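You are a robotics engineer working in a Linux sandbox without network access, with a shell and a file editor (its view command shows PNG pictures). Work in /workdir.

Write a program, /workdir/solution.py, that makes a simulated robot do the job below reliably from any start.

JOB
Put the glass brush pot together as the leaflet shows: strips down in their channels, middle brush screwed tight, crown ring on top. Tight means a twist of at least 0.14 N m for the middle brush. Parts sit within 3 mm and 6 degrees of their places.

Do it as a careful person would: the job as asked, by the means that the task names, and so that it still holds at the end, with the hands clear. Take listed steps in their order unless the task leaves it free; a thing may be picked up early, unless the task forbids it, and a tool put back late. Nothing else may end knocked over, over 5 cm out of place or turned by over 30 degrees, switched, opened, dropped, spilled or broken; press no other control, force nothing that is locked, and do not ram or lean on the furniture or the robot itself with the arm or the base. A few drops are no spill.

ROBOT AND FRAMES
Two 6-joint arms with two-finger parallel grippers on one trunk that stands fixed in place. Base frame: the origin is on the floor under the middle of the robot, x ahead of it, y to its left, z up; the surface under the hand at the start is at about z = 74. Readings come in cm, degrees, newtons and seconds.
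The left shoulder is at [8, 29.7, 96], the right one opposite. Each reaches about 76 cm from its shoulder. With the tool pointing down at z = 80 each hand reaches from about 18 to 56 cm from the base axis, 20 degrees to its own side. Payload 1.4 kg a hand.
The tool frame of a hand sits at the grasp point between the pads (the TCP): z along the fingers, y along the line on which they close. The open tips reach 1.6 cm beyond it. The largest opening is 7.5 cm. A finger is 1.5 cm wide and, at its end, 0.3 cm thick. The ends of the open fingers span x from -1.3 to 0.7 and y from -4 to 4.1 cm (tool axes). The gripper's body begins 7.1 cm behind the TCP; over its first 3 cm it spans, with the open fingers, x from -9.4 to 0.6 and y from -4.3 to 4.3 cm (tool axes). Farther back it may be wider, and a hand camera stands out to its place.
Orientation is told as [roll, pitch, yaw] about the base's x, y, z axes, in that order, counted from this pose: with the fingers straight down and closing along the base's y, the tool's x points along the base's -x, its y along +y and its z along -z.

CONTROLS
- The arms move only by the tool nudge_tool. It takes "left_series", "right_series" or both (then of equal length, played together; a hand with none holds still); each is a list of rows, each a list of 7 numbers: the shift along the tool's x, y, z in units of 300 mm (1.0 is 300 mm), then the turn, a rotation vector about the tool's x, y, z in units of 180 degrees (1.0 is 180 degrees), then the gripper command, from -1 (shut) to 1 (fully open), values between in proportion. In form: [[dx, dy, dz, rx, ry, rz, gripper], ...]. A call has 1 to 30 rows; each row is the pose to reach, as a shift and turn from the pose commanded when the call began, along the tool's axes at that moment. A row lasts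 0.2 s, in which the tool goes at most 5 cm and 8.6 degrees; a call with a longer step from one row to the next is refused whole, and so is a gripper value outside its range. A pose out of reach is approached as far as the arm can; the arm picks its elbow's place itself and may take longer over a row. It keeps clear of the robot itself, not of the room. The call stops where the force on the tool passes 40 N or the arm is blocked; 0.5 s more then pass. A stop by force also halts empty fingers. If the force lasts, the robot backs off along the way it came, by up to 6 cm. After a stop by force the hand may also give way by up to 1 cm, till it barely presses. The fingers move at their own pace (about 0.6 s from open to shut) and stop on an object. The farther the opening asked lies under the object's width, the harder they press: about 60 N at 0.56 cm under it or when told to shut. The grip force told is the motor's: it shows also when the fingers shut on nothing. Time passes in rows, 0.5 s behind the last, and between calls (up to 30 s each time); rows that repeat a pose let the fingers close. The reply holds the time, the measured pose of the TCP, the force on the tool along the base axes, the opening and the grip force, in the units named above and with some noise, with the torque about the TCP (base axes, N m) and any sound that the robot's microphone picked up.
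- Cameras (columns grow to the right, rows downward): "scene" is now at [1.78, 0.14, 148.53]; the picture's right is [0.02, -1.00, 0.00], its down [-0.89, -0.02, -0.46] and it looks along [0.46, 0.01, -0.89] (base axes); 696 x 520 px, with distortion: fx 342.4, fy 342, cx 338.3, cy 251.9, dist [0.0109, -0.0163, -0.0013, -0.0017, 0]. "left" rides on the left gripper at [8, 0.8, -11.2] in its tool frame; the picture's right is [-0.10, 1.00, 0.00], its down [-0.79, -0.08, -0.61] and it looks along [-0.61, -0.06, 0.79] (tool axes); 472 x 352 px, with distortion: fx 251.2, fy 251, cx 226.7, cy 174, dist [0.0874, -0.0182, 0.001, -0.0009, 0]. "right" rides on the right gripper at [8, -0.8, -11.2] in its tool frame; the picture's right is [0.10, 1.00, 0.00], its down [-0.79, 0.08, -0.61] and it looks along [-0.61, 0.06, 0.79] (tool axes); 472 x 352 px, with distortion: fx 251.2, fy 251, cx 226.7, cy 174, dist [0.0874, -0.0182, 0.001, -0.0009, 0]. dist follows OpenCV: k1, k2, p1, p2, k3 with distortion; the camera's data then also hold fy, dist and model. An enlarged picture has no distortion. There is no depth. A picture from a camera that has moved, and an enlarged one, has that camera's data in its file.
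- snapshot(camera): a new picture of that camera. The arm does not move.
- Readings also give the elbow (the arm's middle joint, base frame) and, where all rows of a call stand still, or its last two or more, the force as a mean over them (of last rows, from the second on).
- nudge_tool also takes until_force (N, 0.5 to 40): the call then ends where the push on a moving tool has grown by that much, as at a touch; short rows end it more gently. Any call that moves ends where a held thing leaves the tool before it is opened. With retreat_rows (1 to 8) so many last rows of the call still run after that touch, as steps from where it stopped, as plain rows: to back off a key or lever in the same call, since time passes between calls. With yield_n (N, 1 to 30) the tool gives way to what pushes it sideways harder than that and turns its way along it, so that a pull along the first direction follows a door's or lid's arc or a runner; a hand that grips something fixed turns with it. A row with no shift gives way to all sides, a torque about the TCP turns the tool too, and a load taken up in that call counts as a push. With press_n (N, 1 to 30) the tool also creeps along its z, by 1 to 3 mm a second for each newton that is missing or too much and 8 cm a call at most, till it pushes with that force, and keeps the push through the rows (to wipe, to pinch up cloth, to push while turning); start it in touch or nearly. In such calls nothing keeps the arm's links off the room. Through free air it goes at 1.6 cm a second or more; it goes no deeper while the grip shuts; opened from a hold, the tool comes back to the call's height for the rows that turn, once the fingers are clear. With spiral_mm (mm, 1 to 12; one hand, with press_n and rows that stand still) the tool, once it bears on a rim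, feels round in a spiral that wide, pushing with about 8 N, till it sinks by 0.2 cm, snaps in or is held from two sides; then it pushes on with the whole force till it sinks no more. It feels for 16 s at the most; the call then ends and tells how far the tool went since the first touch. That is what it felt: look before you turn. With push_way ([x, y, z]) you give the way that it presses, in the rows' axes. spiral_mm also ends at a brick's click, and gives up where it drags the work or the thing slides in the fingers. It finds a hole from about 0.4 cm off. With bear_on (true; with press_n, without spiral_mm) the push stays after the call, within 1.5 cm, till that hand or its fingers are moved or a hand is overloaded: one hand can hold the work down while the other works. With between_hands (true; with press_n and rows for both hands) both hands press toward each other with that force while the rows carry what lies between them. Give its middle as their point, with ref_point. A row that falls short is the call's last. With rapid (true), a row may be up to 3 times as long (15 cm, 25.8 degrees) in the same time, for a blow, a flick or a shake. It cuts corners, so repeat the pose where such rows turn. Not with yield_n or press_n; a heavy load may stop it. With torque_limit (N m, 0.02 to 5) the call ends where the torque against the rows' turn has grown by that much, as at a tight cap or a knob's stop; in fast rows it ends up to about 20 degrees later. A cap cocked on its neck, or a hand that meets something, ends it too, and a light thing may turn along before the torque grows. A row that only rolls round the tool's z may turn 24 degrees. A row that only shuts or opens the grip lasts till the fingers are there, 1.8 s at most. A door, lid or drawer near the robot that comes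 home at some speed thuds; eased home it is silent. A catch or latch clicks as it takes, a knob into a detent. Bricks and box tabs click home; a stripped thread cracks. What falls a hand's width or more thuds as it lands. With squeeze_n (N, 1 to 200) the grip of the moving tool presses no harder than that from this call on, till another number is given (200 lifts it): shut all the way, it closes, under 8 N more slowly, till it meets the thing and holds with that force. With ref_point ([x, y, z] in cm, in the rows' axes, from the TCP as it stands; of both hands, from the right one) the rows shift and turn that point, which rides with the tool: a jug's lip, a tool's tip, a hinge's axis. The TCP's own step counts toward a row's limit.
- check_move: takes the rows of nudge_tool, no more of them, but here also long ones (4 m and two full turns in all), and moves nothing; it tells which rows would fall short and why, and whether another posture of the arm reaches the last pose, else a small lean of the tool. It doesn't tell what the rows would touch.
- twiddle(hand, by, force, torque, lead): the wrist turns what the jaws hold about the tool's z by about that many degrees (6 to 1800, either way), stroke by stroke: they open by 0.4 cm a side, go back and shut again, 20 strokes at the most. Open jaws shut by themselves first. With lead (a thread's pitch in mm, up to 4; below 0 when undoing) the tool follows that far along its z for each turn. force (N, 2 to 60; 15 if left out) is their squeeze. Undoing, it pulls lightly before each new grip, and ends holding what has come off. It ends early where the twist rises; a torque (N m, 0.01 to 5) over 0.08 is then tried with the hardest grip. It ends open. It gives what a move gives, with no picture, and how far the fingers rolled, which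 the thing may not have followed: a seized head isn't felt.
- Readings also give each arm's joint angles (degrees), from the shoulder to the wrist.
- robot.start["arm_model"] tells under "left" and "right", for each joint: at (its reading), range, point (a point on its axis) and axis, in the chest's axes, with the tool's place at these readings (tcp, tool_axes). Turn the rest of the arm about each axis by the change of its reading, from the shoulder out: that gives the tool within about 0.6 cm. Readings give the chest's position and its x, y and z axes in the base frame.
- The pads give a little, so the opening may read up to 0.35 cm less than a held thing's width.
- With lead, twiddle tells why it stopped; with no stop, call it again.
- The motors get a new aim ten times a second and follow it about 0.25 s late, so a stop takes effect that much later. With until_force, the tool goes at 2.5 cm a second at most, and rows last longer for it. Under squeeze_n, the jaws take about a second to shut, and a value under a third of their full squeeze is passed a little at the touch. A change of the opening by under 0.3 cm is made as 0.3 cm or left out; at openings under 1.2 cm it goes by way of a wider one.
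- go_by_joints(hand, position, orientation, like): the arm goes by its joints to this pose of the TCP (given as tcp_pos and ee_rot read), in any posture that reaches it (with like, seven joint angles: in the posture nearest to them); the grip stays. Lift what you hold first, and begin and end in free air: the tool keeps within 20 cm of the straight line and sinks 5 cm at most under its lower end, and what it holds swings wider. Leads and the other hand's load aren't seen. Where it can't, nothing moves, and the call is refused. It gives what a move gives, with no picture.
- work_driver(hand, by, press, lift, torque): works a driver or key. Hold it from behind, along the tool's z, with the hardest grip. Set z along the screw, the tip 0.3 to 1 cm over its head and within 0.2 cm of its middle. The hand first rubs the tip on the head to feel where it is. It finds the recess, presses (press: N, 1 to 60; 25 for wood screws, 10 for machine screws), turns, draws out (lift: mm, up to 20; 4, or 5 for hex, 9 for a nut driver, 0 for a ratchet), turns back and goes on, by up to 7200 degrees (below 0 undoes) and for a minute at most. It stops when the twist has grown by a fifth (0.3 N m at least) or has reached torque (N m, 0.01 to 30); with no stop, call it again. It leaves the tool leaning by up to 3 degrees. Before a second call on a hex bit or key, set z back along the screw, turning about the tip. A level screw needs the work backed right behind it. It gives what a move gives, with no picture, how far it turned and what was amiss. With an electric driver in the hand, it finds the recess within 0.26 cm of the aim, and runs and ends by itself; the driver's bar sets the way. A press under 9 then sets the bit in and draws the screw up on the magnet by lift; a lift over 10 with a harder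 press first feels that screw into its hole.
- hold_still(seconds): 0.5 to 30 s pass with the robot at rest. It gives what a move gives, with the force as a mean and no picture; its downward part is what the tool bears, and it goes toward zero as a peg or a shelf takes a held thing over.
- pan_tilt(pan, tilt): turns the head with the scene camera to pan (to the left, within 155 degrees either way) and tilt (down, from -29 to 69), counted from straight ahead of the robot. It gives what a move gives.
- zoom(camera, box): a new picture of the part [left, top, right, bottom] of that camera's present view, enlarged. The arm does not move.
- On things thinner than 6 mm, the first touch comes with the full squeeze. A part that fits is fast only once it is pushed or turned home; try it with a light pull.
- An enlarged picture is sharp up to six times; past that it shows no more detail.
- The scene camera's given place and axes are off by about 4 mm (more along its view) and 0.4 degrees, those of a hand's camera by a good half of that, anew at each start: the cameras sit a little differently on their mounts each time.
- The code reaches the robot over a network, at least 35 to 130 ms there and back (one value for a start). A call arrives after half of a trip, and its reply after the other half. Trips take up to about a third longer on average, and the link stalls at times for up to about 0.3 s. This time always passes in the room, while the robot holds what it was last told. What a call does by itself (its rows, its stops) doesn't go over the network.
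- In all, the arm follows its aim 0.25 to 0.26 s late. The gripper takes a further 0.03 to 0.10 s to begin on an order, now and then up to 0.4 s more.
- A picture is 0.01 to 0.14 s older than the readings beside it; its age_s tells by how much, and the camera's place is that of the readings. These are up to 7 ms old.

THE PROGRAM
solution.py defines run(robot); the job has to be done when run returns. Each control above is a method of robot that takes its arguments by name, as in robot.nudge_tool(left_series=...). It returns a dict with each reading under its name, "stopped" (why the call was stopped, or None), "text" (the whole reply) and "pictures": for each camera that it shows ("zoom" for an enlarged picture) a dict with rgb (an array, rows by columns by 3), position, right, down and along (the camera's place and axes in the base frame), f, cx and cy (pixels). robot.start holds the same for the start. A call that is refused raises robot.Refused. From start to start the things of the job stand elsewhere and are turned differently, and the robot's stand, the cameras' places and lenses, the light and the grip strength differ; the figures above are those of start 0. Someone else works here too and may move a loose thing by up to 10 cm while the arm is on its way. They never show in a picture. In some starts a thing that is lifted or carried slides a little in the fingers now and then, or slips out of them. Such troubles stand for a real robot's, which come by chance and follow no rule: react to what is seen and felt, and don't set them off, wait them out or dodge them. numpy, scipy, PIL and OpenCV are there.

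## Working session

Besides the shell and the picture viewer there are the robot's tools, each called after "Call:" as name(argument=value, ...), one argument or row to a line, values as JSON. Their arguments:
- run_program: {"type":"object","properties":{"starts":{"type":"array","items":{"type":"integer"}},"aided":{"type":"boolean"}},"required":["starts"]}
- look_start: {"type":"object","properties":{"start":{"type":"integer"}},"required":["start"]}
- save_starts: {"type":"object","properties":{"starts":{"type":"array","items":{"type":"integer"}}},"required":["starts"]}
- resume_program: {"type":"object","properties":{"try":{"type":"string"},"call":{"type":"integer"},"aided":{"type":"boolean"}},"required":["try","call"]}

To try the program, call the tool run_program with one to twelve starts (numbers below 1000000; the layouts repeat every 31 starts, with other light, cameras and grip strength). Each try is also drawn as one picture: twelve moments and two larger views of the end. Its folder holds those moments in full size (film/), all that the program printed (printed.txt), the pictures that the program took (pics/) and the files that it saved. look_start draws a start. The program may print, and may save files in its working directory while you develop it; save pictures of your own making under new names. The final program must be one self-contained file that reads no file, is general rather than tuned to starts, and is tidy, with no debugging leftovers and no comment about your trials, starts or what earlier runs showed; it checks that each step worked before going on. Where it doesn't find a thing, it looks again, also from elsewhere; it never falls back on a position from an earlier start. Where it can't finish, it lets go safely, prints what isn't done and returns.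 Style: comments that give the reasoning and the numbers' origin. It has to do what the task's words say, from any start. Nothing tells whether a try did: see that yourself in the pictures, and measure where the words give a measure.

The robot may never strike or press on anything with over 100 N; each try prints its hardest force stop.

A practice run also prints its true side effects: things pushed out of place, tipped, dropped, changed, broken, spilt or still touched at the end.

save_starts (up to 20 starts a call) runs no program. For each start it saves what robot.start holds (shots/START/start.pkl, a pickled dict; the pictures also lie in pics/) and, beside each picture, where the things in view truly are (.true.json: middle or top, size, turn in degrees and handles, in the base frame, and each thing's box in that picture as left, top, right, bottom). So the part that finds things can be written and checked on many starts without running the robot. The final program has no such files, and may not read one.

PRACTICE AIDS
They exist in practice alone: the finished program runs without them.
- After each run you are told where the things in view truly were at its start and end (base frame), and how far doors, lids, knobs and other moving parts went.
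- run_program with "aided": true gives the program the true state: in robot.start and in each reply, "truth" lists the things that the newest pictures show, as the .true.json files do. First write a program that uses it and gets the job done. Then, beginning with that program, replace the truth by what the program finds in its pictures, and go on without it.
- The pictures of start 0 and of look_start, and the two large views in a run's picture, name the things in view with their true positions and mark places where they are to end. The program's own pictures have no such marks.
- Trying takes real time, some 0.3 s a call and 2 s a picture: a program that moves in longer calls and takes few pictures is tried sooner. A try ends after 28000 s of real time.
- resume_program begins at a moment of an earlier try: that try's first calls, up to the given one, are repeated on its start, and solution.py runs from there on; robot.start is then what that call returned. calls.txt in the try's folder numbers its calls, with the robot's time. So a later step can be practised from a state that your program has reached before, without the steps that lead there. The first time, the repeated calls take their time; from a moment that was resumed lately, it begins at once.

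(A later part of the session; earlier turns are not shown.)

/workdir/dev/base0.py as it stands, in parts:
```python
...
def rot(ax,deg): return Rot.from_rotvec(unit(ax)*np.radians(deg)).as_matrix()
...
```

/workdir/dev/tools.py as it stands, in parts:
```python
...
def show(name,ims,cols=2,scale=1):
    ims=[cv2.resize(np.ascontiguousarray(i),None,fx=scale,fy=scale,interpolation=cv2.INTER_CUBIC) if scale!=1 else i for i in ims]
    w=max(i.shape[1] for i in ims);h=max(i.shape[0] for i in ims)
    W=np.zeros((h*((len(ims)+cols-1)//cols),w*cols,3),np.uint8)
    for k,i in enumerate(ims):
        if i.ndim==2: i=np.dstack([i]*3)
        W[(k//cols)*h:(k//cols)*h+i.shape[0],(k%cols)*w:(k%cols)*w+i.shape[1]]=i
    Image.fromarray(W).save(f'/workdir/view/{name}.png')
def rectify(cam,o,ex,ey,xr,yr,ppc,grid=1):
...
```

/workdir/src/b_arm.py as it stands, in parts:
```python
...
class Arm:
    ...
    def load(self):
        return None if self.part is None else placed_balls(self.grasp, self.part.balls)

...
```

Call:
run_program(
  starts=[11,12,13,14,15,16,17,18,19,20],
  aided=true,
)

```text
start 11: the program ran to its end; ended at 7 s after 8 calls; force stops 0; side effects: none; picture: runs/010_start11/film.png
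truly, at the start (base frame, cm): brush pot middle [52.0, -6.1, 82.1], turned -4.0 degrees; brush strip middle [53.5, 9.8, 75.1], turned -99.0 degrees; brush strip middle [32.9, 23.8, 75.9], turned 171.0 degrees; brush strip middle [56.1, 24.4, 76.1], turned 0.0 degrees; brush strip middle [53.4, 24.3, 75.5], turned -5.0 degrees; brush strip middle [25.7, 7.6, 75.1], turned -150.0 degrees; brush strip middle [33.5, 43.9, 75.1], turned 173.0 degrees; crown ring middle [41.9, -42.3, 75.9], turned 143.0 degrees; middle brush middle [40.5, -24.2, 76.5], turned -88.0 degrees; strip tray middle [43.5, 24.0, 76.2], turned -90.0 degrees; ring tray middle [43.5, -39.0, 76.7], turned -90.0 degrees
truly, at the end (base frame, cm): brush pot middle [52.0, -6.1, 82.1], turned -4.0 degrees; brush strip middle [53.5, 9.8, 75.1], turned -99.0 degrees; brush strip middle [32.9, 23.8, 75.9], turned 171.0 degrees; brush strip middle [56.1, 24.4, 76.1], turned 0.0 degrees; brush strip middle [53.4, 24.3, 75.5], turned -5.0 degrees; brush strip middle [25.7, 7.6, 75.1], turned -150.0 degrees; brush strip middle [33.5, 43.9, 75.1], turned 173.0 degrees; crown ring middle [41.9, -42.3, 75.9], turned 143.0 degrees; middle brush middle [40.5, -24.2, 76.5], turned -88.0 degrees; ring tray middle [43.5, -39.0, 76.7], turned -90.0 degrees

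start 12: the program ran to its end; ended at 7 s after 8 calls; force stops 0; side effects: none; picture: runs/010_start12/film.png
truly, at the start (base frame, cm): brush pot middle [59.8, -6.8, 82.1], turned 55.0 degrees; brush strip middle [38.0, 29.5, 75.1], turned -177.0 degrees; brush strip middle [56.1, 28.6, 75.5], turned -27.0 degrees; brush strip middle [59.8, 14.1, 76.5], turned 17.0 degrees; brush strip middle [43.6, 21.3, 75.5], turned -18.0 degrees; brush strip middle [71.9, 37.0, 75.6], turned -22.0 degrees; brush strip middle [38.2, 9.8, 75.1], turned 14.0 degrees; crown ring middle [57.7, -41.6, 75.9], turned -40.0 degrees; middle brush middle [36.8, -38.1, 76.5], turned 168.0 degrees; strip tray middle [54.7, 23.4, 76.2], turned -89.0 degrees
truly, at the end (base frame, cm): brush pot middle [59.8, -6.8, 82.1], turned 55.0 degrees; brush strip middle [38.0, 29.5, 75.1], turned -177.0 degrees; brush strip middle [56.1, 28.6, 75.5], turned -27.0 degrees; brush strip middle [59.8, 14.1, 76.5], turned 17.0 degrees; brush strip middle [43.6, 21.3, 75.5], turned -18.0 degrees; brush strip middle [71.9, 37.0, 75.6], turned -22.0 degrees; brush strip middle [38.2, 9.8, 75.1], turned 14.0 degrees; crown ring middle [57.7, -41.6, 75.9], turned -40.0 degrees; middle brush middle [36.8, -38.1, 76.5], turned 168.0 degrees

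start 13: the program ran to its end; ended at 8 s after 8 calls; force stops 0; side effects: none; picture: runs/010_start13/film.png
truly, at the start (base frame, cm): brush pot middle [45.6, -14.4, 82.1], turned 6.0 degrees; brush strip middle [57.1, 15.7, 75.1], turned 13.0 degrees; brush strip middle [22.3, 11.3, 76.4], turned -128.0 degrees; brush strip middle [54.4, 11.9, 75.5], turned -173.0 degrees; brush strip middle [43.9, 3.3, 75.9], turned -82.0 degrees; brush strip middle [22.4, 23.1, 75.1], turned 174.0 degrees; brush strip middle [38.7, 19.4, 75.5], turned -26.0 degrees; crown ring middle [42.9, -55.7, 75.9], turned -79.0 degrees; middle brush middle [38.9, -33.9, 76.5], turned 99.0 degrees; strip tray middle [38.5, 14.0, 76.2], turned -90.0 degrees; brush pot leaflet middle [67.3, -18.6, 87.3], turned -91.0 degrees
truly, at the end (base frame, cm): brush pot middle [45.6, -14.4, 82.1], turned 6.0 degrees; brush strip middle [57.1, 15.7, 75.1], turned 13.0 degrees; brush strip middle [22.3, 11.3, 76.4], turned -128.0 degrees; brush strip middle [54.4, 11.9, 75.5], turned -173.0 degrees; brush strip middle [43.9, 3.3, 75.9], turned -82.0 degrees; brush strip middle [22.4, 23.1, 75.1], turned 174.0 degrees; brush strip middle [38.7, 19.4, 75.5], turned -26.0 degrees; crown ring middle [42.9, -55.7, 75.9], turned -79.0 degrees; middle brush middle [38.9, -33.9, 76.5], turned 99.0 degrees; ring tray middle [37.6, -53.4, 76.7], turned -89.0 degrees

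start 14: the program ran to its end; ended at 7 s after 8 calls; force stops 0; side effects: none; picture: runs/010_start14/film.png
truly, at the start (base frame, cm): brush pot middle [50.4, -8.3, 82.1], turned -122.0 degrees; brush strip middle [40.5, 28.7, 75.5], turned 20.0 degrees; brush strip middle [45.2, 21.8, 77.3], turned 162.0 degrees; brush strip middle [63.2, 20.6, 76.3], turned -68.0 degrees; brush strip middle [48.0, 20.6, 75.5], turned 167.0 degrees; brush strip middle [52.9, 22.4, 76.1], turned 9.0 degrees; brush strip middle [55.4, 28.3, 76.1], turned 44.0 degrees; crown ring middle [54.2, -42.0, 75.9], turned -101.0 degrees; middle brush middle [42.3, -32.1, 82.1], turned -101.0 degrees; ring tray middle [50.6, -39.8, 76.7], turned -101.0 degrees; strip tray middle [52.8, 27.9, 76.2], turned -72.0 degrees
truly, at the end (base frame, cm): brush pot middle [50.4, -8.3, 82.1], turned -122.0 degrees; brush strip middle [40.5, 28.7, 75.5], turned 20.0 degrees; brush strip middle [45.2, 21.8, 77.3], turned 162.0 degrees; brush strip middle [63.2, 20.6, 76.3], turned -68.0 degrees; brush strip middle [48.0, 20.6, 75.5], turned 167.0 degrees; brush strip middle [52.9, 22.4, 76.1], turned 9.0 degrees; brush strip middle [55.4, 28.3, 76.1], turned 44.0 degrees; crown ring middle [54.2, -42.0, 75.9], turned -101.0 degrees; middle brush middle [42.3, -32.1, 82.1], turned -101.0 degrees; ring tray middle [50.6, -39.8, 76.7], turned -101.0 degrees

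start 15: the program ran to its end; ended at 8 s after 8 calls; force stops 0; side effects: none; picture: runs/010_start15/film.png
truly, at the start (base frame, cm): brush pot middle [41.5, -11.6, 82.1], turned 86.0 degrees; brush strip middle [62.6, 42.9, 75.1], turned 127.0 degrees; brush strip middle [40.9, 3.2, 75.7], turned -29.0 degrees; brush strip middle [47.7, 43.6, 75.1], turned -141.0 degrees; brush strip middle [32.5, 28.7, 75.6], turned -10.0 degrees; brush strip middle [39.7, 14.5, 76.1], turned -77.0 degrees; brush strip middle [46.3, 36.6, 75.9], turned -116.0 degrees; crown ring middle [48.9, -42.0, 75.9], turned -95.0 degrees; middle brush middle [25.7, -26.2, 76.5], turned -23.0 degrees; strip tray middle [47.3, 26.2, 76.2], turned -98.0 degrees
truly, at the end (base frame, cm): brush pot middle [41.5, -11.6, 82.1], turned 86.0 degrees; brush strip middle [62.6, 42.9, 75.1], turned 127.0 degrees; brush strip middle [40.9, 3.2, 75.7], turned -29.0 degrees; brush strip middle [47.7, 43.6, 75.1], turned -141.0 degrees; brush strip middle [32.5, 28.7, 75.6], turned -10.0 degrees; brush strip middle [39.7, 14.5, 76.1], turned -77.0 degrees; brush strip middle [46.3, 36.6, 75.9], turned -116.0 degrees; crown ring middle [48.9, -42.0, 75.9], turned -95.0 degrees; middle brush middle [25.7, -26.2, 76.5], turned -23.0 degrees; ring tray middle [45.1, -40.2, 76.7], turned -95.0 degrees

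start 16: the program ran to its end; ended at 6 s after 8 calls; force stops 0; side effects: none; picture: runs/010_start16/film.png
truly, at the start (base frame, cm): brush pot middle [57.8, -6.0, 82.1], turned 119.0 degrees; brush strip middle [54.6, 26.5, 75.5], turned 11.0 degrees; brush strip middle [70.9, 34.2, 75.1], turned 13.0 degrees; brush strip middle [55.9, 10.4, 75.1], turned 10.0 degrees; brush strip middle [37.5, 29.4, 75.1], turned 178.0 degrees; brush strip middle [64.0, 32.6, 76.1], turned 7.0 degrees; brush strip middle [43.3, 15.6, 75.6], turned 93.0 degrees; crown ring middle [55.1, -37.4, 75.9], turned -105.0 degrees; middle brush middle [44.0, -26.7, 82.1], turned -105.0 degrees; ring tray middle [51.6, -34.9, 76.7], turned -105.0 degrees; strip tray middle [53.5, 29.0, 76.2], turned -90.0 degrees
truly, at the end (base frame, cm): brush pot middle [57.8, -6.0, 82.1], turned 119.0 degrees; brush strip middle [54.6, 26.5, 75.5], turned 11.0 degrees; brush strip middle [70.9, 34.2, 75.1], turned 13.0 degrees; brush strip middle [55.9, 10.4, 75.1], turned 10.0 degrees; brush strip middle [37.5, 29.4, 75.1], turned 178.0 degrees; brush strip middle [64.0, 32.6, 76.1], turned 7.0 degrees; brush strip middle [43.3, 15.6, 75.6], turned 93.0 degrees; crown ring middle [55.1, -37.4, 75.9], turned -105.0 degrees; middle brush middle [44.0, -26.7, 82.1], turned -105.0 degrees; ring tray middle [51.6, -34.9, 76.7], turned -105.0 degrees

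start 17: the program ran to its end; ended at 7 s after 8 calls; force stops 0; side effects: none; picture: runs/010_start17/film.png
truly, at the start (base frame, cm): brush pot middle [50.7, -14.7, 82.1], turned -171.0 degrees; brush strip middle [52.1, -0.2, 75.7], turned -177.0 degrees; brush strip middle [44.5, 3.3, 75.6], turned -144.0 degrees; brush strip middle [53.0, 14.5, 75.5], turned -29.0 degrees; brush strip middle [41.5, 14.9, 77.0], turned 52.0 degrees; brush strip middle [50.0, 22.1, 75.5], turned -103.0 degrees; brush strip middle [30.3, 8.8, 75.1], turned 136.0 degrees; crown ring middle [56.9, -49.0, 75.9], turned -94.0 degrees; middle brush middle [52.3, -29.8, 76.5], turned -91.0 degrees; strip tray middle [51.6, 18.2, 76.2], turned -103.0 degrees; ring tray middle [53.0, -47.2, 76.7], turned -94.0 degrees
truly, at the end (base frame, cm): brush pot middle [50.7, -14.7, 82.1], turned -171.0 degrees; brush strip middle [52.1, -0.2, 75.7], turned -177.0 degrees; brush strip middle [44.5, 3.3, 75.6], turned -144.0 degrees; brush strip middle [53.0, 14.5, 75.5], turned -29.0 degrees; brush strip middle [41.5, 14.9, 77.0], turned 52.0 degrees; brush strip middle [50.0, 22.1, 75.5], turned -103.0 degrees; brush strip middle [30.3, 8.8, 75.1], turned 136.0 degrees; crown ring middle [56.9, -49.0, 75.9], turned -94.0 degrees; middle brush middle [52.3, -29.8, 76.5], turned -91.0 degrees; ring tray middle [53.0, -47.2, 76.7], turned -94.0 degrees

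start 18: the program ran to its end; ended at 6 s after 8 calls; force stops 0; side effects: none; picture: runs/010_start18/film.png
truly, at the start (base frame, cm): brush pot middle [57.1, -11.0, 82.1], turned -164.0 degrees; brush strip middle [67.4, 26.8, 75.5], turned -5.0 degrees; brush strip middle [44.2, 24.9, 75.5], turned -14.0 degrees; brush strip middle [37.4, 21.7, 75.1], turned 173.0 degrees; brush strip middle [43.1, 8.2, 75.6], turned -87.0 degrees; brush strip middle [55.6, 19.1, 75.5], turned 168.0 degrees; brush strip middle [65.9, 3.4, 75.1], turned -26.0 degrees; crown ring middle [52.3, -51.7, 75.9], turned -90.0 degrees; middle brush middle [48.1, -34.4, 76.5], turned 94.0 degrees; strip tray middle [55.5, 23.4, 76.2], turned -90.0 degrees
truly, at the end (base frame, cm): brush pot middle [57.1, -11.0, 82.1], turned -164.0 degrees; brush strip middle [67.4, 26.8, 75.5], turned -5.0 degrees; brush strip middle [44.2, 24.9, 75.5], turned -14.0 degrees; brush strip middle [37.4, 21.7, 75.1], turned 173.0 degrees; brush strip middle [43.1, 8.2, 75.6], turned -87.0 degrees; brush strip middle [55.6, 19.1, 75.5], turned 168.0 degrees; brush strip middle [65.9, 3.4, 75.1], turned -26.0 degrees; crown ring middle [52.3, -51.7, 75.9], turned -90.0 degrees; middle brush middle [48.1, -34.4, 76.5], turned 94.0 degrees; ring tray middle [53.9, -48.3, 76.7], turned -86.0 degrees

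start 19: the program ran to its end; ended at 7 s after 8 calls; force stops 0; side effects: none; picture: runs/010_start19/film.png
truly, at the start (base frame, cm): brush pot middle [41.6, -5.6, 82.1], turned -179.0 degrees; brush strip middle [41.6, 18.0, 75.8], turned -91.0 degrees; brush strip middle [45.4, 43.2, 75.8], turned -59.0 degrees; brush strip middle [53.3, 26.4, 76.1], turned -174.0 degrees; brush strip middle [42.5, 29.3, 75.5], turned 8.0 degrees; brush strip middle [34.5, 37.2, 76.1], turned 120.0 degrees; brush strip middle [26.2, 13.5, 75.1], turned 22.0 degrees; crown ring middle [47.5, -35.5, 75.9], turned -90.0 degrees; middle brush middle [26.8, -20.7, 76.5], turned -64.0 degrees; strip tray middle [43.5, 29.0, 76.2], turned -90.0 degrees; ring tray middle [43.5, -34.0, 76.7], turned -90.0 degrees
truly, at the end (base frame, cm): brush pot middle [41.6, -5.6, 82.1], turned -179.0 degrees; brush strip middle [41.6, 18.0, 75.8], turned -91.0 degrees; brush strip middle [45.4, 43.2, 75.8], turned -59.0 degrees; brush strip middle [53.3, 26.4, 76.1], turned -174.0 degrees; brush strip middle [42.5, 29.3, 75.5], turned 8.0 degrees; brush strip middle [34.5, 37.2, 76.1], turned 120.0 degrees; brush strip middle [26.2, 13.5, 75.1], turned 22.0 degrees; crown ring middle [47.5, -35.5, 75.9], turned -90.0 degrees; middle brush middle [26.8, -20.7, 76.5], turned -64.0 degrees; ring tray middle [43.5, -34.0, 76.7], turned -90.0 degrees; strip tray middle [43.5, 29.0, 76.2], turned -90.0 degrees

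start 20: the program ran to its end; ended at 8 s after 8 calls; force stops 0; side effects: none; picture: runs/010_start20/film.png
truly, at the start (base frame, cm): brush pot middle [50.0, -12.1, 82.1], turned -20.0 degrees; brush strip middle [50.2, 2.3, 75.7], turned 26.0 degrees; brush strip middle [60.0, 33.4, 75.9], turned 127.0 degrees; brush strip middle [51.9, 25.1, 76.1], turned 2.0 degrees; brush strip middle [58.3, 17.9, 75.5], turned 170.0 degrees; brush strip middle [40.4, 13.5, 76.1], turned -164.0 degrees; brush strip middle [40.0, 25.0, 77.0], turned 38.0 degrees; crown ring middle [59.6, -42.1, 75.9], turned 180.0 degrees; middle brush middle [30.5, -33.6, 76.5], turned -15.0 degrees; strip tray middle [48.2, 19.4, 76.2], turned -95.0 degrees
truly, at the end (base frame, cm): brush pot middle [50.0, -12.1, 82.1], turned -20.0 degrees; brush strip middle [50.2, 2.3, 75.7], turned 26.0 degrees; brush strip middle [60.0, 33.4, 75.9], turned 127.0 degrees; brush strip middle [51.9, 25.1, 76.1], turned 2.0 degrees; brush strip middle [58.3, 17.9, 75.5], turned 170.0 degrees; brush strip middle [40.4, 13.5, 76.1], turned -164.0 degrees; brush strip middle [40.0, 25.0, 77.0], turned 38.0 degrees; crown ring middle [59.6, -42.1, 75.9], turned 180.0 degrees; middle brush middle [30.5, -33.6, 76.5], turned -15.0 degrees
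```

```bash
cd /workdir; cat > t.py <<'E'
from dev.tools import *
L=pickle.load(open('runs/009_start0/log.pkl','rb'))
show('a',[e['pic']['rgb'] for e in L[:4]],2)
for t in L[4]['truth']: print(t)
for e in L: print({k:v for k,v in e['pic'].items() if k!='rgb'})
E
python t.py
```

```text
{'name': 'brush pot', 'centre': [41.4, 1.9, 82.1], 'size': [17.6, 17.6, 16.3], 'yaw': 83.0, 'tilt': 0, 'foot_top_z': [74.0, 90.3]}
{'name': 'brush strip', 'centre': [34.2, 29.6, 75.5], 'size': [2.4, 3.4, 13.0], 'yaw': -11.0, 'tilt': 90, 'foot_top_z': [74.2, 76.9]}
{'name': 'brush strip', 'centre': [51.4, 45.3, 75.1], 'size': [2.4, 3.4, 13.0], 'yaw': -67.0, 'tilt': 90, 'foot_top_z': [73.8, 76.5]}
{'name': 'brush strip', 'centre': [24.8, 14.1, 75.7], 'size': [2.4, 3.4, 13.0], 'yaw': -112.0, 'tilt': 90, 'foot_top_z': [74.0, 77.3]}
{'name': 'brush strip', 'centre': [29.8, 33.4, 75.9], 'size': [2.4, 3.4, 13.0], 'yaw': -172.0, 'tilt': 90, 'foot_top_z': [74.2, 77.6]}
{'name': 'brush strip', 'centre': [60.5, 27.2, 75.6], 'size': [2.4, 3.4, 13.0], 'yaw': 179.0, 'tilt': 94, 'foot_top_z': [73.6, 77.6]}
{'name': 'brush strip', 'centre': [37.0, 45.0, 75.1], 'size': [2.4, 3.4, 13.0], 'yaw': 109.0, 'tilt': 90, 'foot_top_z': [73.8, 76.5]}
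{'name': 'crown ring', 'centre': [49.0, -35.4, 75.9], 'size': [16.6, 16.6, 3.1], 'yaw': -70.0, 'tilt': 0, 'foot_top_z': [74.4, 77.5]}
{'name': 'middle brush', 'centre': [25.4, -21.5, 76.5], 'size': [5.2, 4.9, 15.4], 'yaw': -11.0, 'tilt': 90, 'foot_top_z': [74.0, 78.9]}
{'name': 'ring tray', 'centre': [47.9, -36.7, 76.7], 'size': [24.0, 28.0, 5.4], 'yaw': -92.0, 'tilt': 0, 'foot_top_z': [74.0, 79.4]}
{'name': 'strip tray', 'centre': [42.6, 26.8, 76.2], 'size': [24.0, 28.0, 4.4], 'yaw': -84.0, 'tilt': 0, 'foot_top_z': [74.0, 78.4]}
{'position': array([  2.35,  -0.  , 149.08]), 'right': array([-0., -1.,  0.]), 'down': array([-0.85,  0.  , -0.53]), 'along': array([ 0.53, -0.  , -0.85]), 'f': 342.4, 'cx': 338.3, 'cy': 251.9, 'fy': 342.0, 'dist': array([ 0.01, -0.02, -0.  , -0.  ,  0.  ]), 'model': 'radial', 'age_s': 0.025}
{'position': array([  2.35,  -0.  , 149.09]), 'right': array([-0., -1.,  0.]), 'down': array([-0.85,  0.  , -0.53]), 'along': array([ 0.53, -0.  , -0.85]), 'f': 1901.8, 'cx': 399.1, 'cy': 266.0, 'age_s': 0.015}
{'position': array([  2.35,  -0.  , 149.09]), 'right': array([-0., -1.,  0.]), 'down': array([-0.85,  0.  , -0.53]), 'along': array([ 0.53, -0.  , -0.85]), 'f': 621.7, 'cx': 563.6, 'cy': 223.9, 'age_s': 0.041}
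{'position': array([  2.35,  -0.  , 149.09]), 'right': array([-0., -1.,  0.]), 'down': array([-0.85,  0.  , -0.53]), 'along': array([ 0.53, -0.  , -0.85]), 'f': 705.3, 'cx': 0.5, 'cy': 205.8, 'age_s': 0.035}
{'position': array([  2.35,  -0.  , 149.09]), 'right': array([-0., -1.,  0.]), 'down': array([-0.85,  0.  , -0.53]), 'along': array([ 0.53, -0.  , -0.85]), 'f': 367.7, 'cx': 333.4, 'cy': 261.0, 'age_s': 0.015}
```

View /workdir/view/a.png

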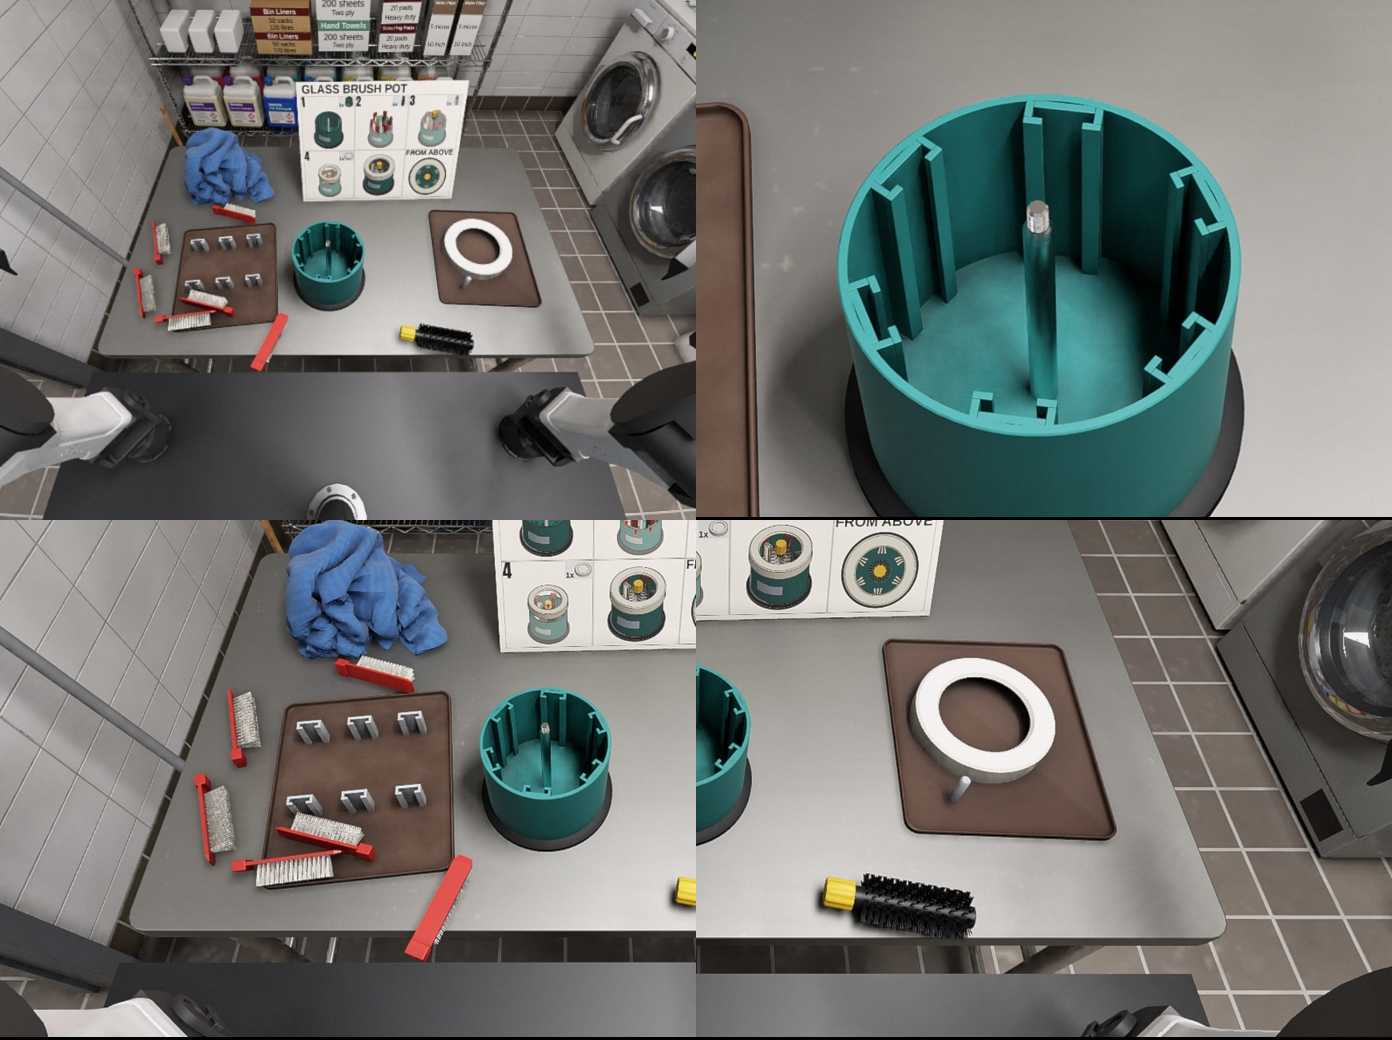

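```bash
cd /workdir; cat >> dev/tools.py <<'E'
def survey(s):
    return pickle.load(open(f'/workdir/runs/{9 if s<11 else 10:03d}_start{s}/log.pkl','rb'))
E
cat > t.py <<'E'
from dev.tools import *
ims=[]
for s in range(1,21):
    im=survey(s)[2]['pic']['rgb'][60:480,:600].copy();cv2.putText(im,str(s),(5,30),0,1,(255,255,0),2);ims.append(im)
show('a',ims[:9],3);show('b',ims[9:18],3)
E
python t.py
```

```text
(no output)
```

View /workdir/view/a.png

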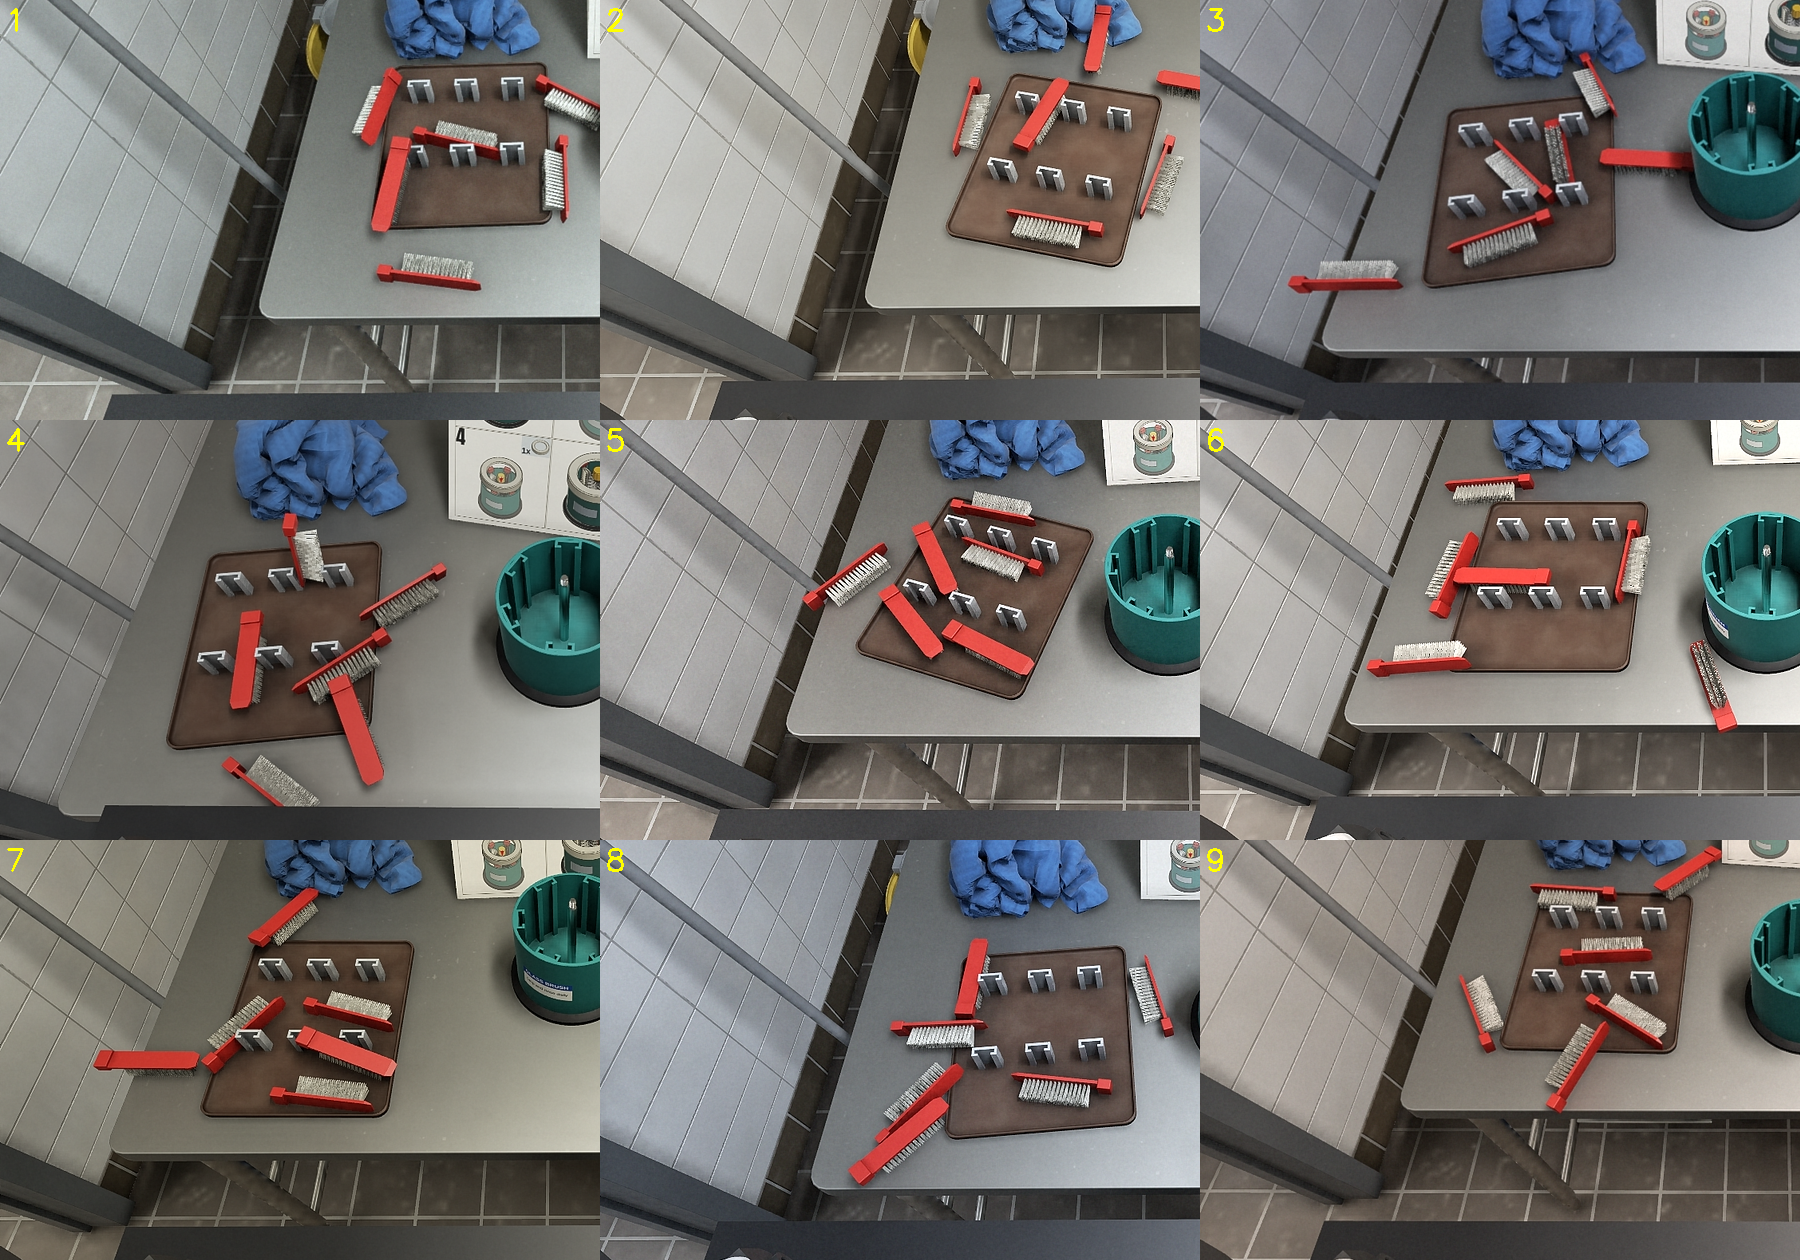

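View /workdir/view/b.png

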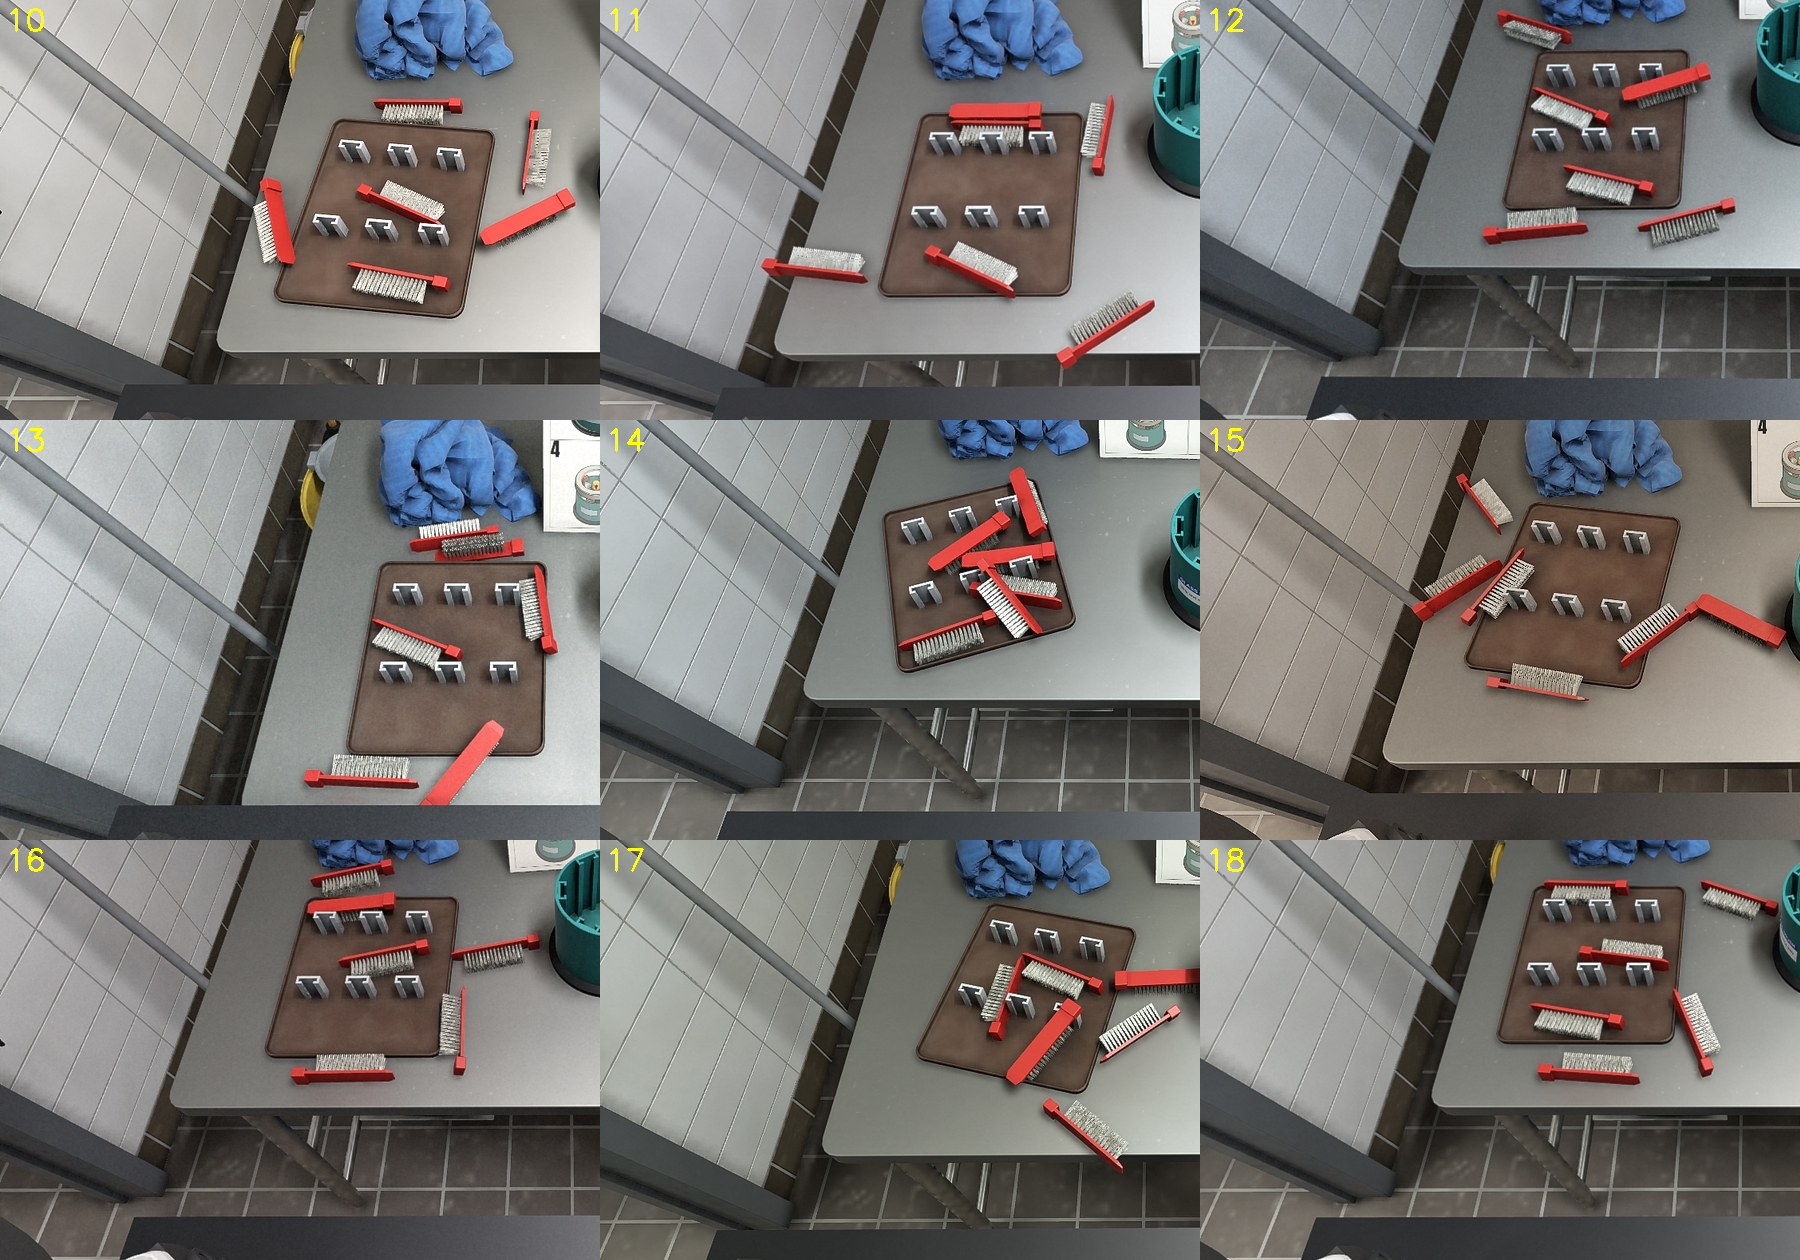

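```bash
cd /workdir; cat > t.py <<'E'
from dev.tools import *
L=load(6)
show('a',[e['pic']['rgb'] for e in L[1:10]],3)
for e in L[:10]: print({k:v for k,v in e['pic'].items() if k!='rgb'})
E
python t.py
```

```text
{'position': array([  2.34,  -0.  , 149.08]), 'right': array([-0., -1.,  0.]), 'down': array([-0.85,  0.  , -0.53]), 'along': array([ 0.53, -0.  , -0.85]), 'f': 342.4, 'cx': 338.3, 'cy': 251.9, 'fy': 342.0, 'dist': array([ 0.01, -0.02, -0.  , -0.  ,  0.  ]), 'model': 'radial', 'age_s': 0.039}
{'position': array([  2.34,  -0.  , 149.08]), 'right': array([-0., -1.,  0.]), 'down': array([-0.85,  0.  , -0.53]), 'along': array([ 0.53, -0.  , -0.85]), 'f': 2033.6, 'cx': 1107.1, 'cy': -42.2, 'age_s': 0.019}
{'position': array([  2.34,  -0.  , 149.08]), 'right': array([-0., -1.,  0.]), 'down': array([-0.85,  0.  , -0.53]), 'along': array([ 0.53, -0.  , -0.85]), 'f': 2035.6, 'cx': 1385.7, 'cy': 319.6, 'age_s': 0.032}
{'position': array([  2.34,  -0.  , 149.08]), 'right': array([-0., -1.,  0.]), 'down': array([-0.85,  0.  , -0.53]), 'along': array([ 0.53, -0.  , -0.85]), 'f': 2031.5, 'cx': 733.9, 'cy': -279.7, 'age_s': 0.035}
{'position': array([  2.34,  -0.  , 149.08]), 'right': array([-0., -1.,  0.]), 'down': array([-0.85,  0.  , -0.53]), 'along': array([ 0.53, -0.  , -0.85]), 'f': 2033.6, 'cx': 1237.5, 'cy': -149.1, 'age_s': 0.038}
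{'position': array([  2.34,  -0.  , 149.08]), 'right': array([-0., -1.,  0.]), 'down': array([-0.85,  0.  , -0.53]), 'along': array([ 0.53, -0.  , -0.85]), 'f': 2035.6, 'cx': 941.8, 'cy': 492.1, 'age_s': 0.018}
{'position': array([  2.34,  -0.  , 149.08]), 'right': array([-0., -1.,  0.]), 'down': array([-0.85,  0.  , -0.53]), 'along': array([ 0.53, -0.  , -0.85]), 'f': 2035.6, 'cx': 1474.8, 'cy': 16.5, 'age_s': 0.035}
{'position': array([  2.34,  -0.  , 149.08]), 'right': array([-0., -1.,  0.]), 'down': array([-0.85,  0.  , -0.53]), 'along': array([ 0.53, -0.  , -0.85]), 'f': 2029.5, 'cx': -475.1, 'cy': 283.9, 'age_s': 0.038}
{'position': array([  2.34,  -0.  , 149.08]), 'right': array([-0., -1.,  0.]), 'down': array([-0.85,  0.  , -0.53]), 'along': array([ 0.53, -0.  , -0.85]), 'f': 2027.4, 'cx': -237.6, 'cy': -255.8, 'age_s': 0.041}
{'position': array([  2.34,  -0.  , 149.08]), 'right': array([-0., -1.,  0.]), 'down': array([-0.85,  0.  , -0.53]), 'along': array([ 0.53, -0.  , -0.85]), 'f': 1668.4, 'cx': 392.8, 'cy': 209.1, 'age_s': 0.021}
```

View /workdir/view/a.png

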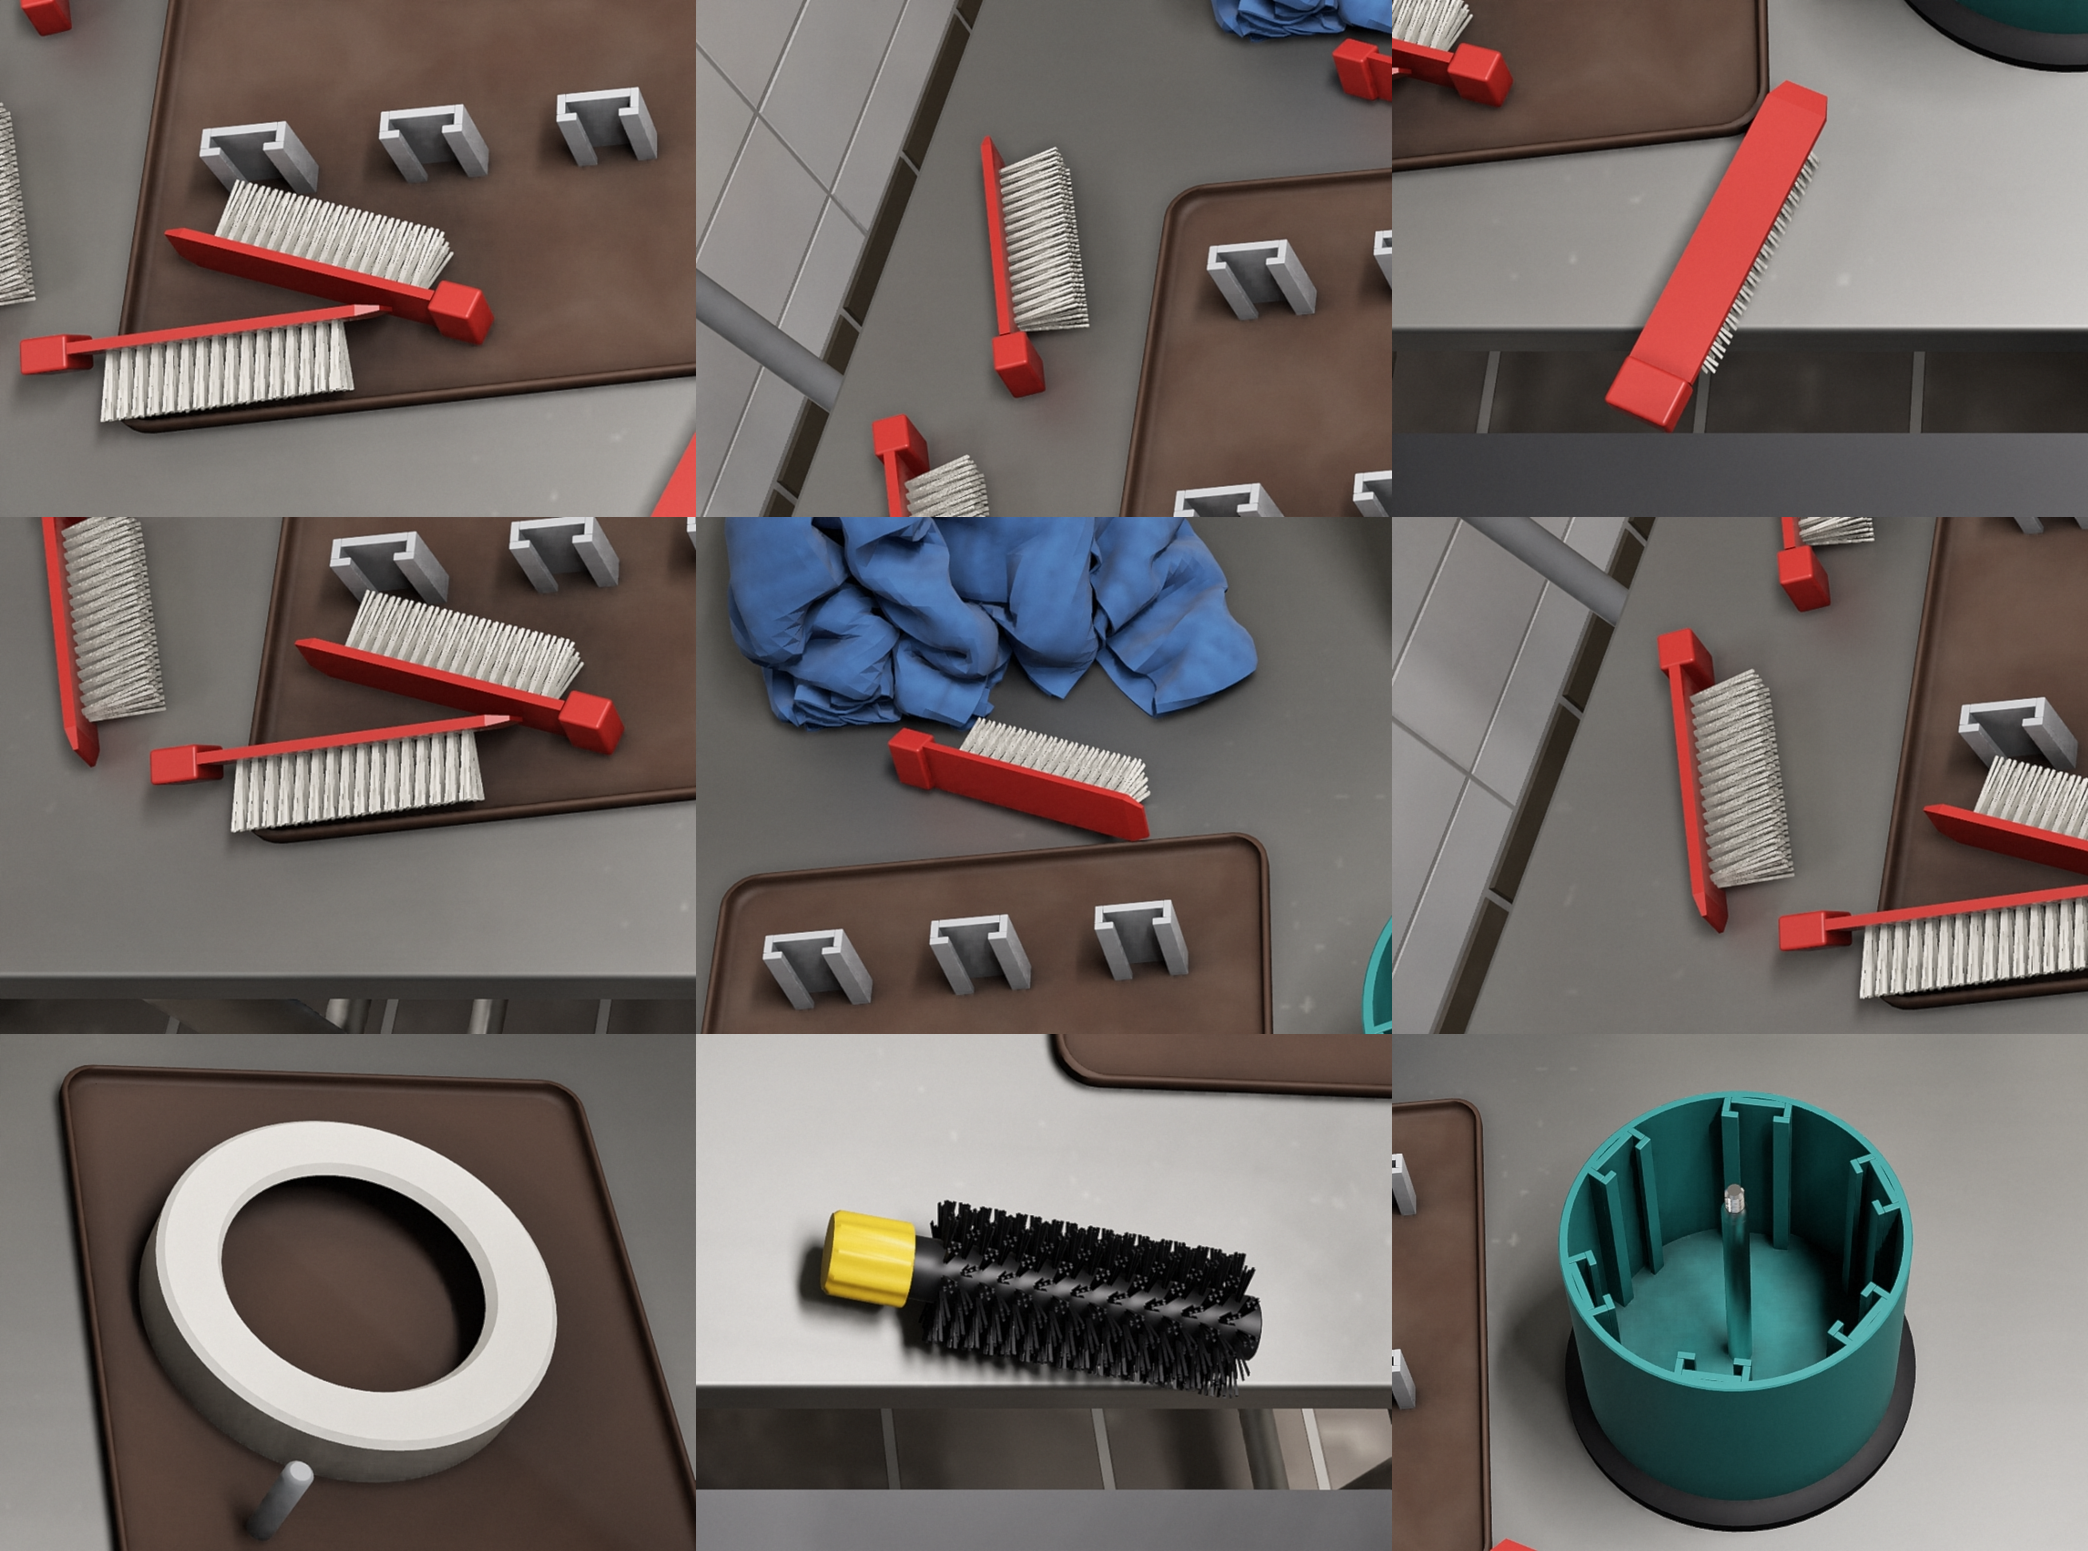

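```bash
cd /workdir; cat > t.py <<'E'
from dev.tools import *
L=load(6)
# ring and brush, rectified
c=Cam(L[7]['pic']); a=rectify(c,(49.0,-35.4,77.5),(0,-1,0),(1,0,0),(-10,10),(-10,10),35)
c=Cam(L[8]['pic']); yaw=np.radians(-11-90); ax=np.array([np.cos(yaw),np.sin(yaw),0]);o=np.array([25.4,-21.5,76.5])
v=o-c.p;v/=np.linalg.norm(v);ey=np.cross(ax,v);ey/=np.linalg.norm(ey)
b=rectify(c,o,ax,ey,(-9,9),(-4,4),55)
c=Cam(L[5]['pic']); d=rectify(c,(42.6,26.8,78.4),rot((0,0,1),-84)[:,0],rot((0,0,1),-84)[:,1],(-13,13),(0,16),38)
c=Cam(L[1]['pic']); e=rectify(c,(42.6,26.8,78.4),rot((0,0,1),-84)[:,0],rot((0,0,1),-84)[:,1],(-13,13),(-16,0),38)
show('a',[a,b,d,e],2)
E
python t.py
```

```text
(no output)
```

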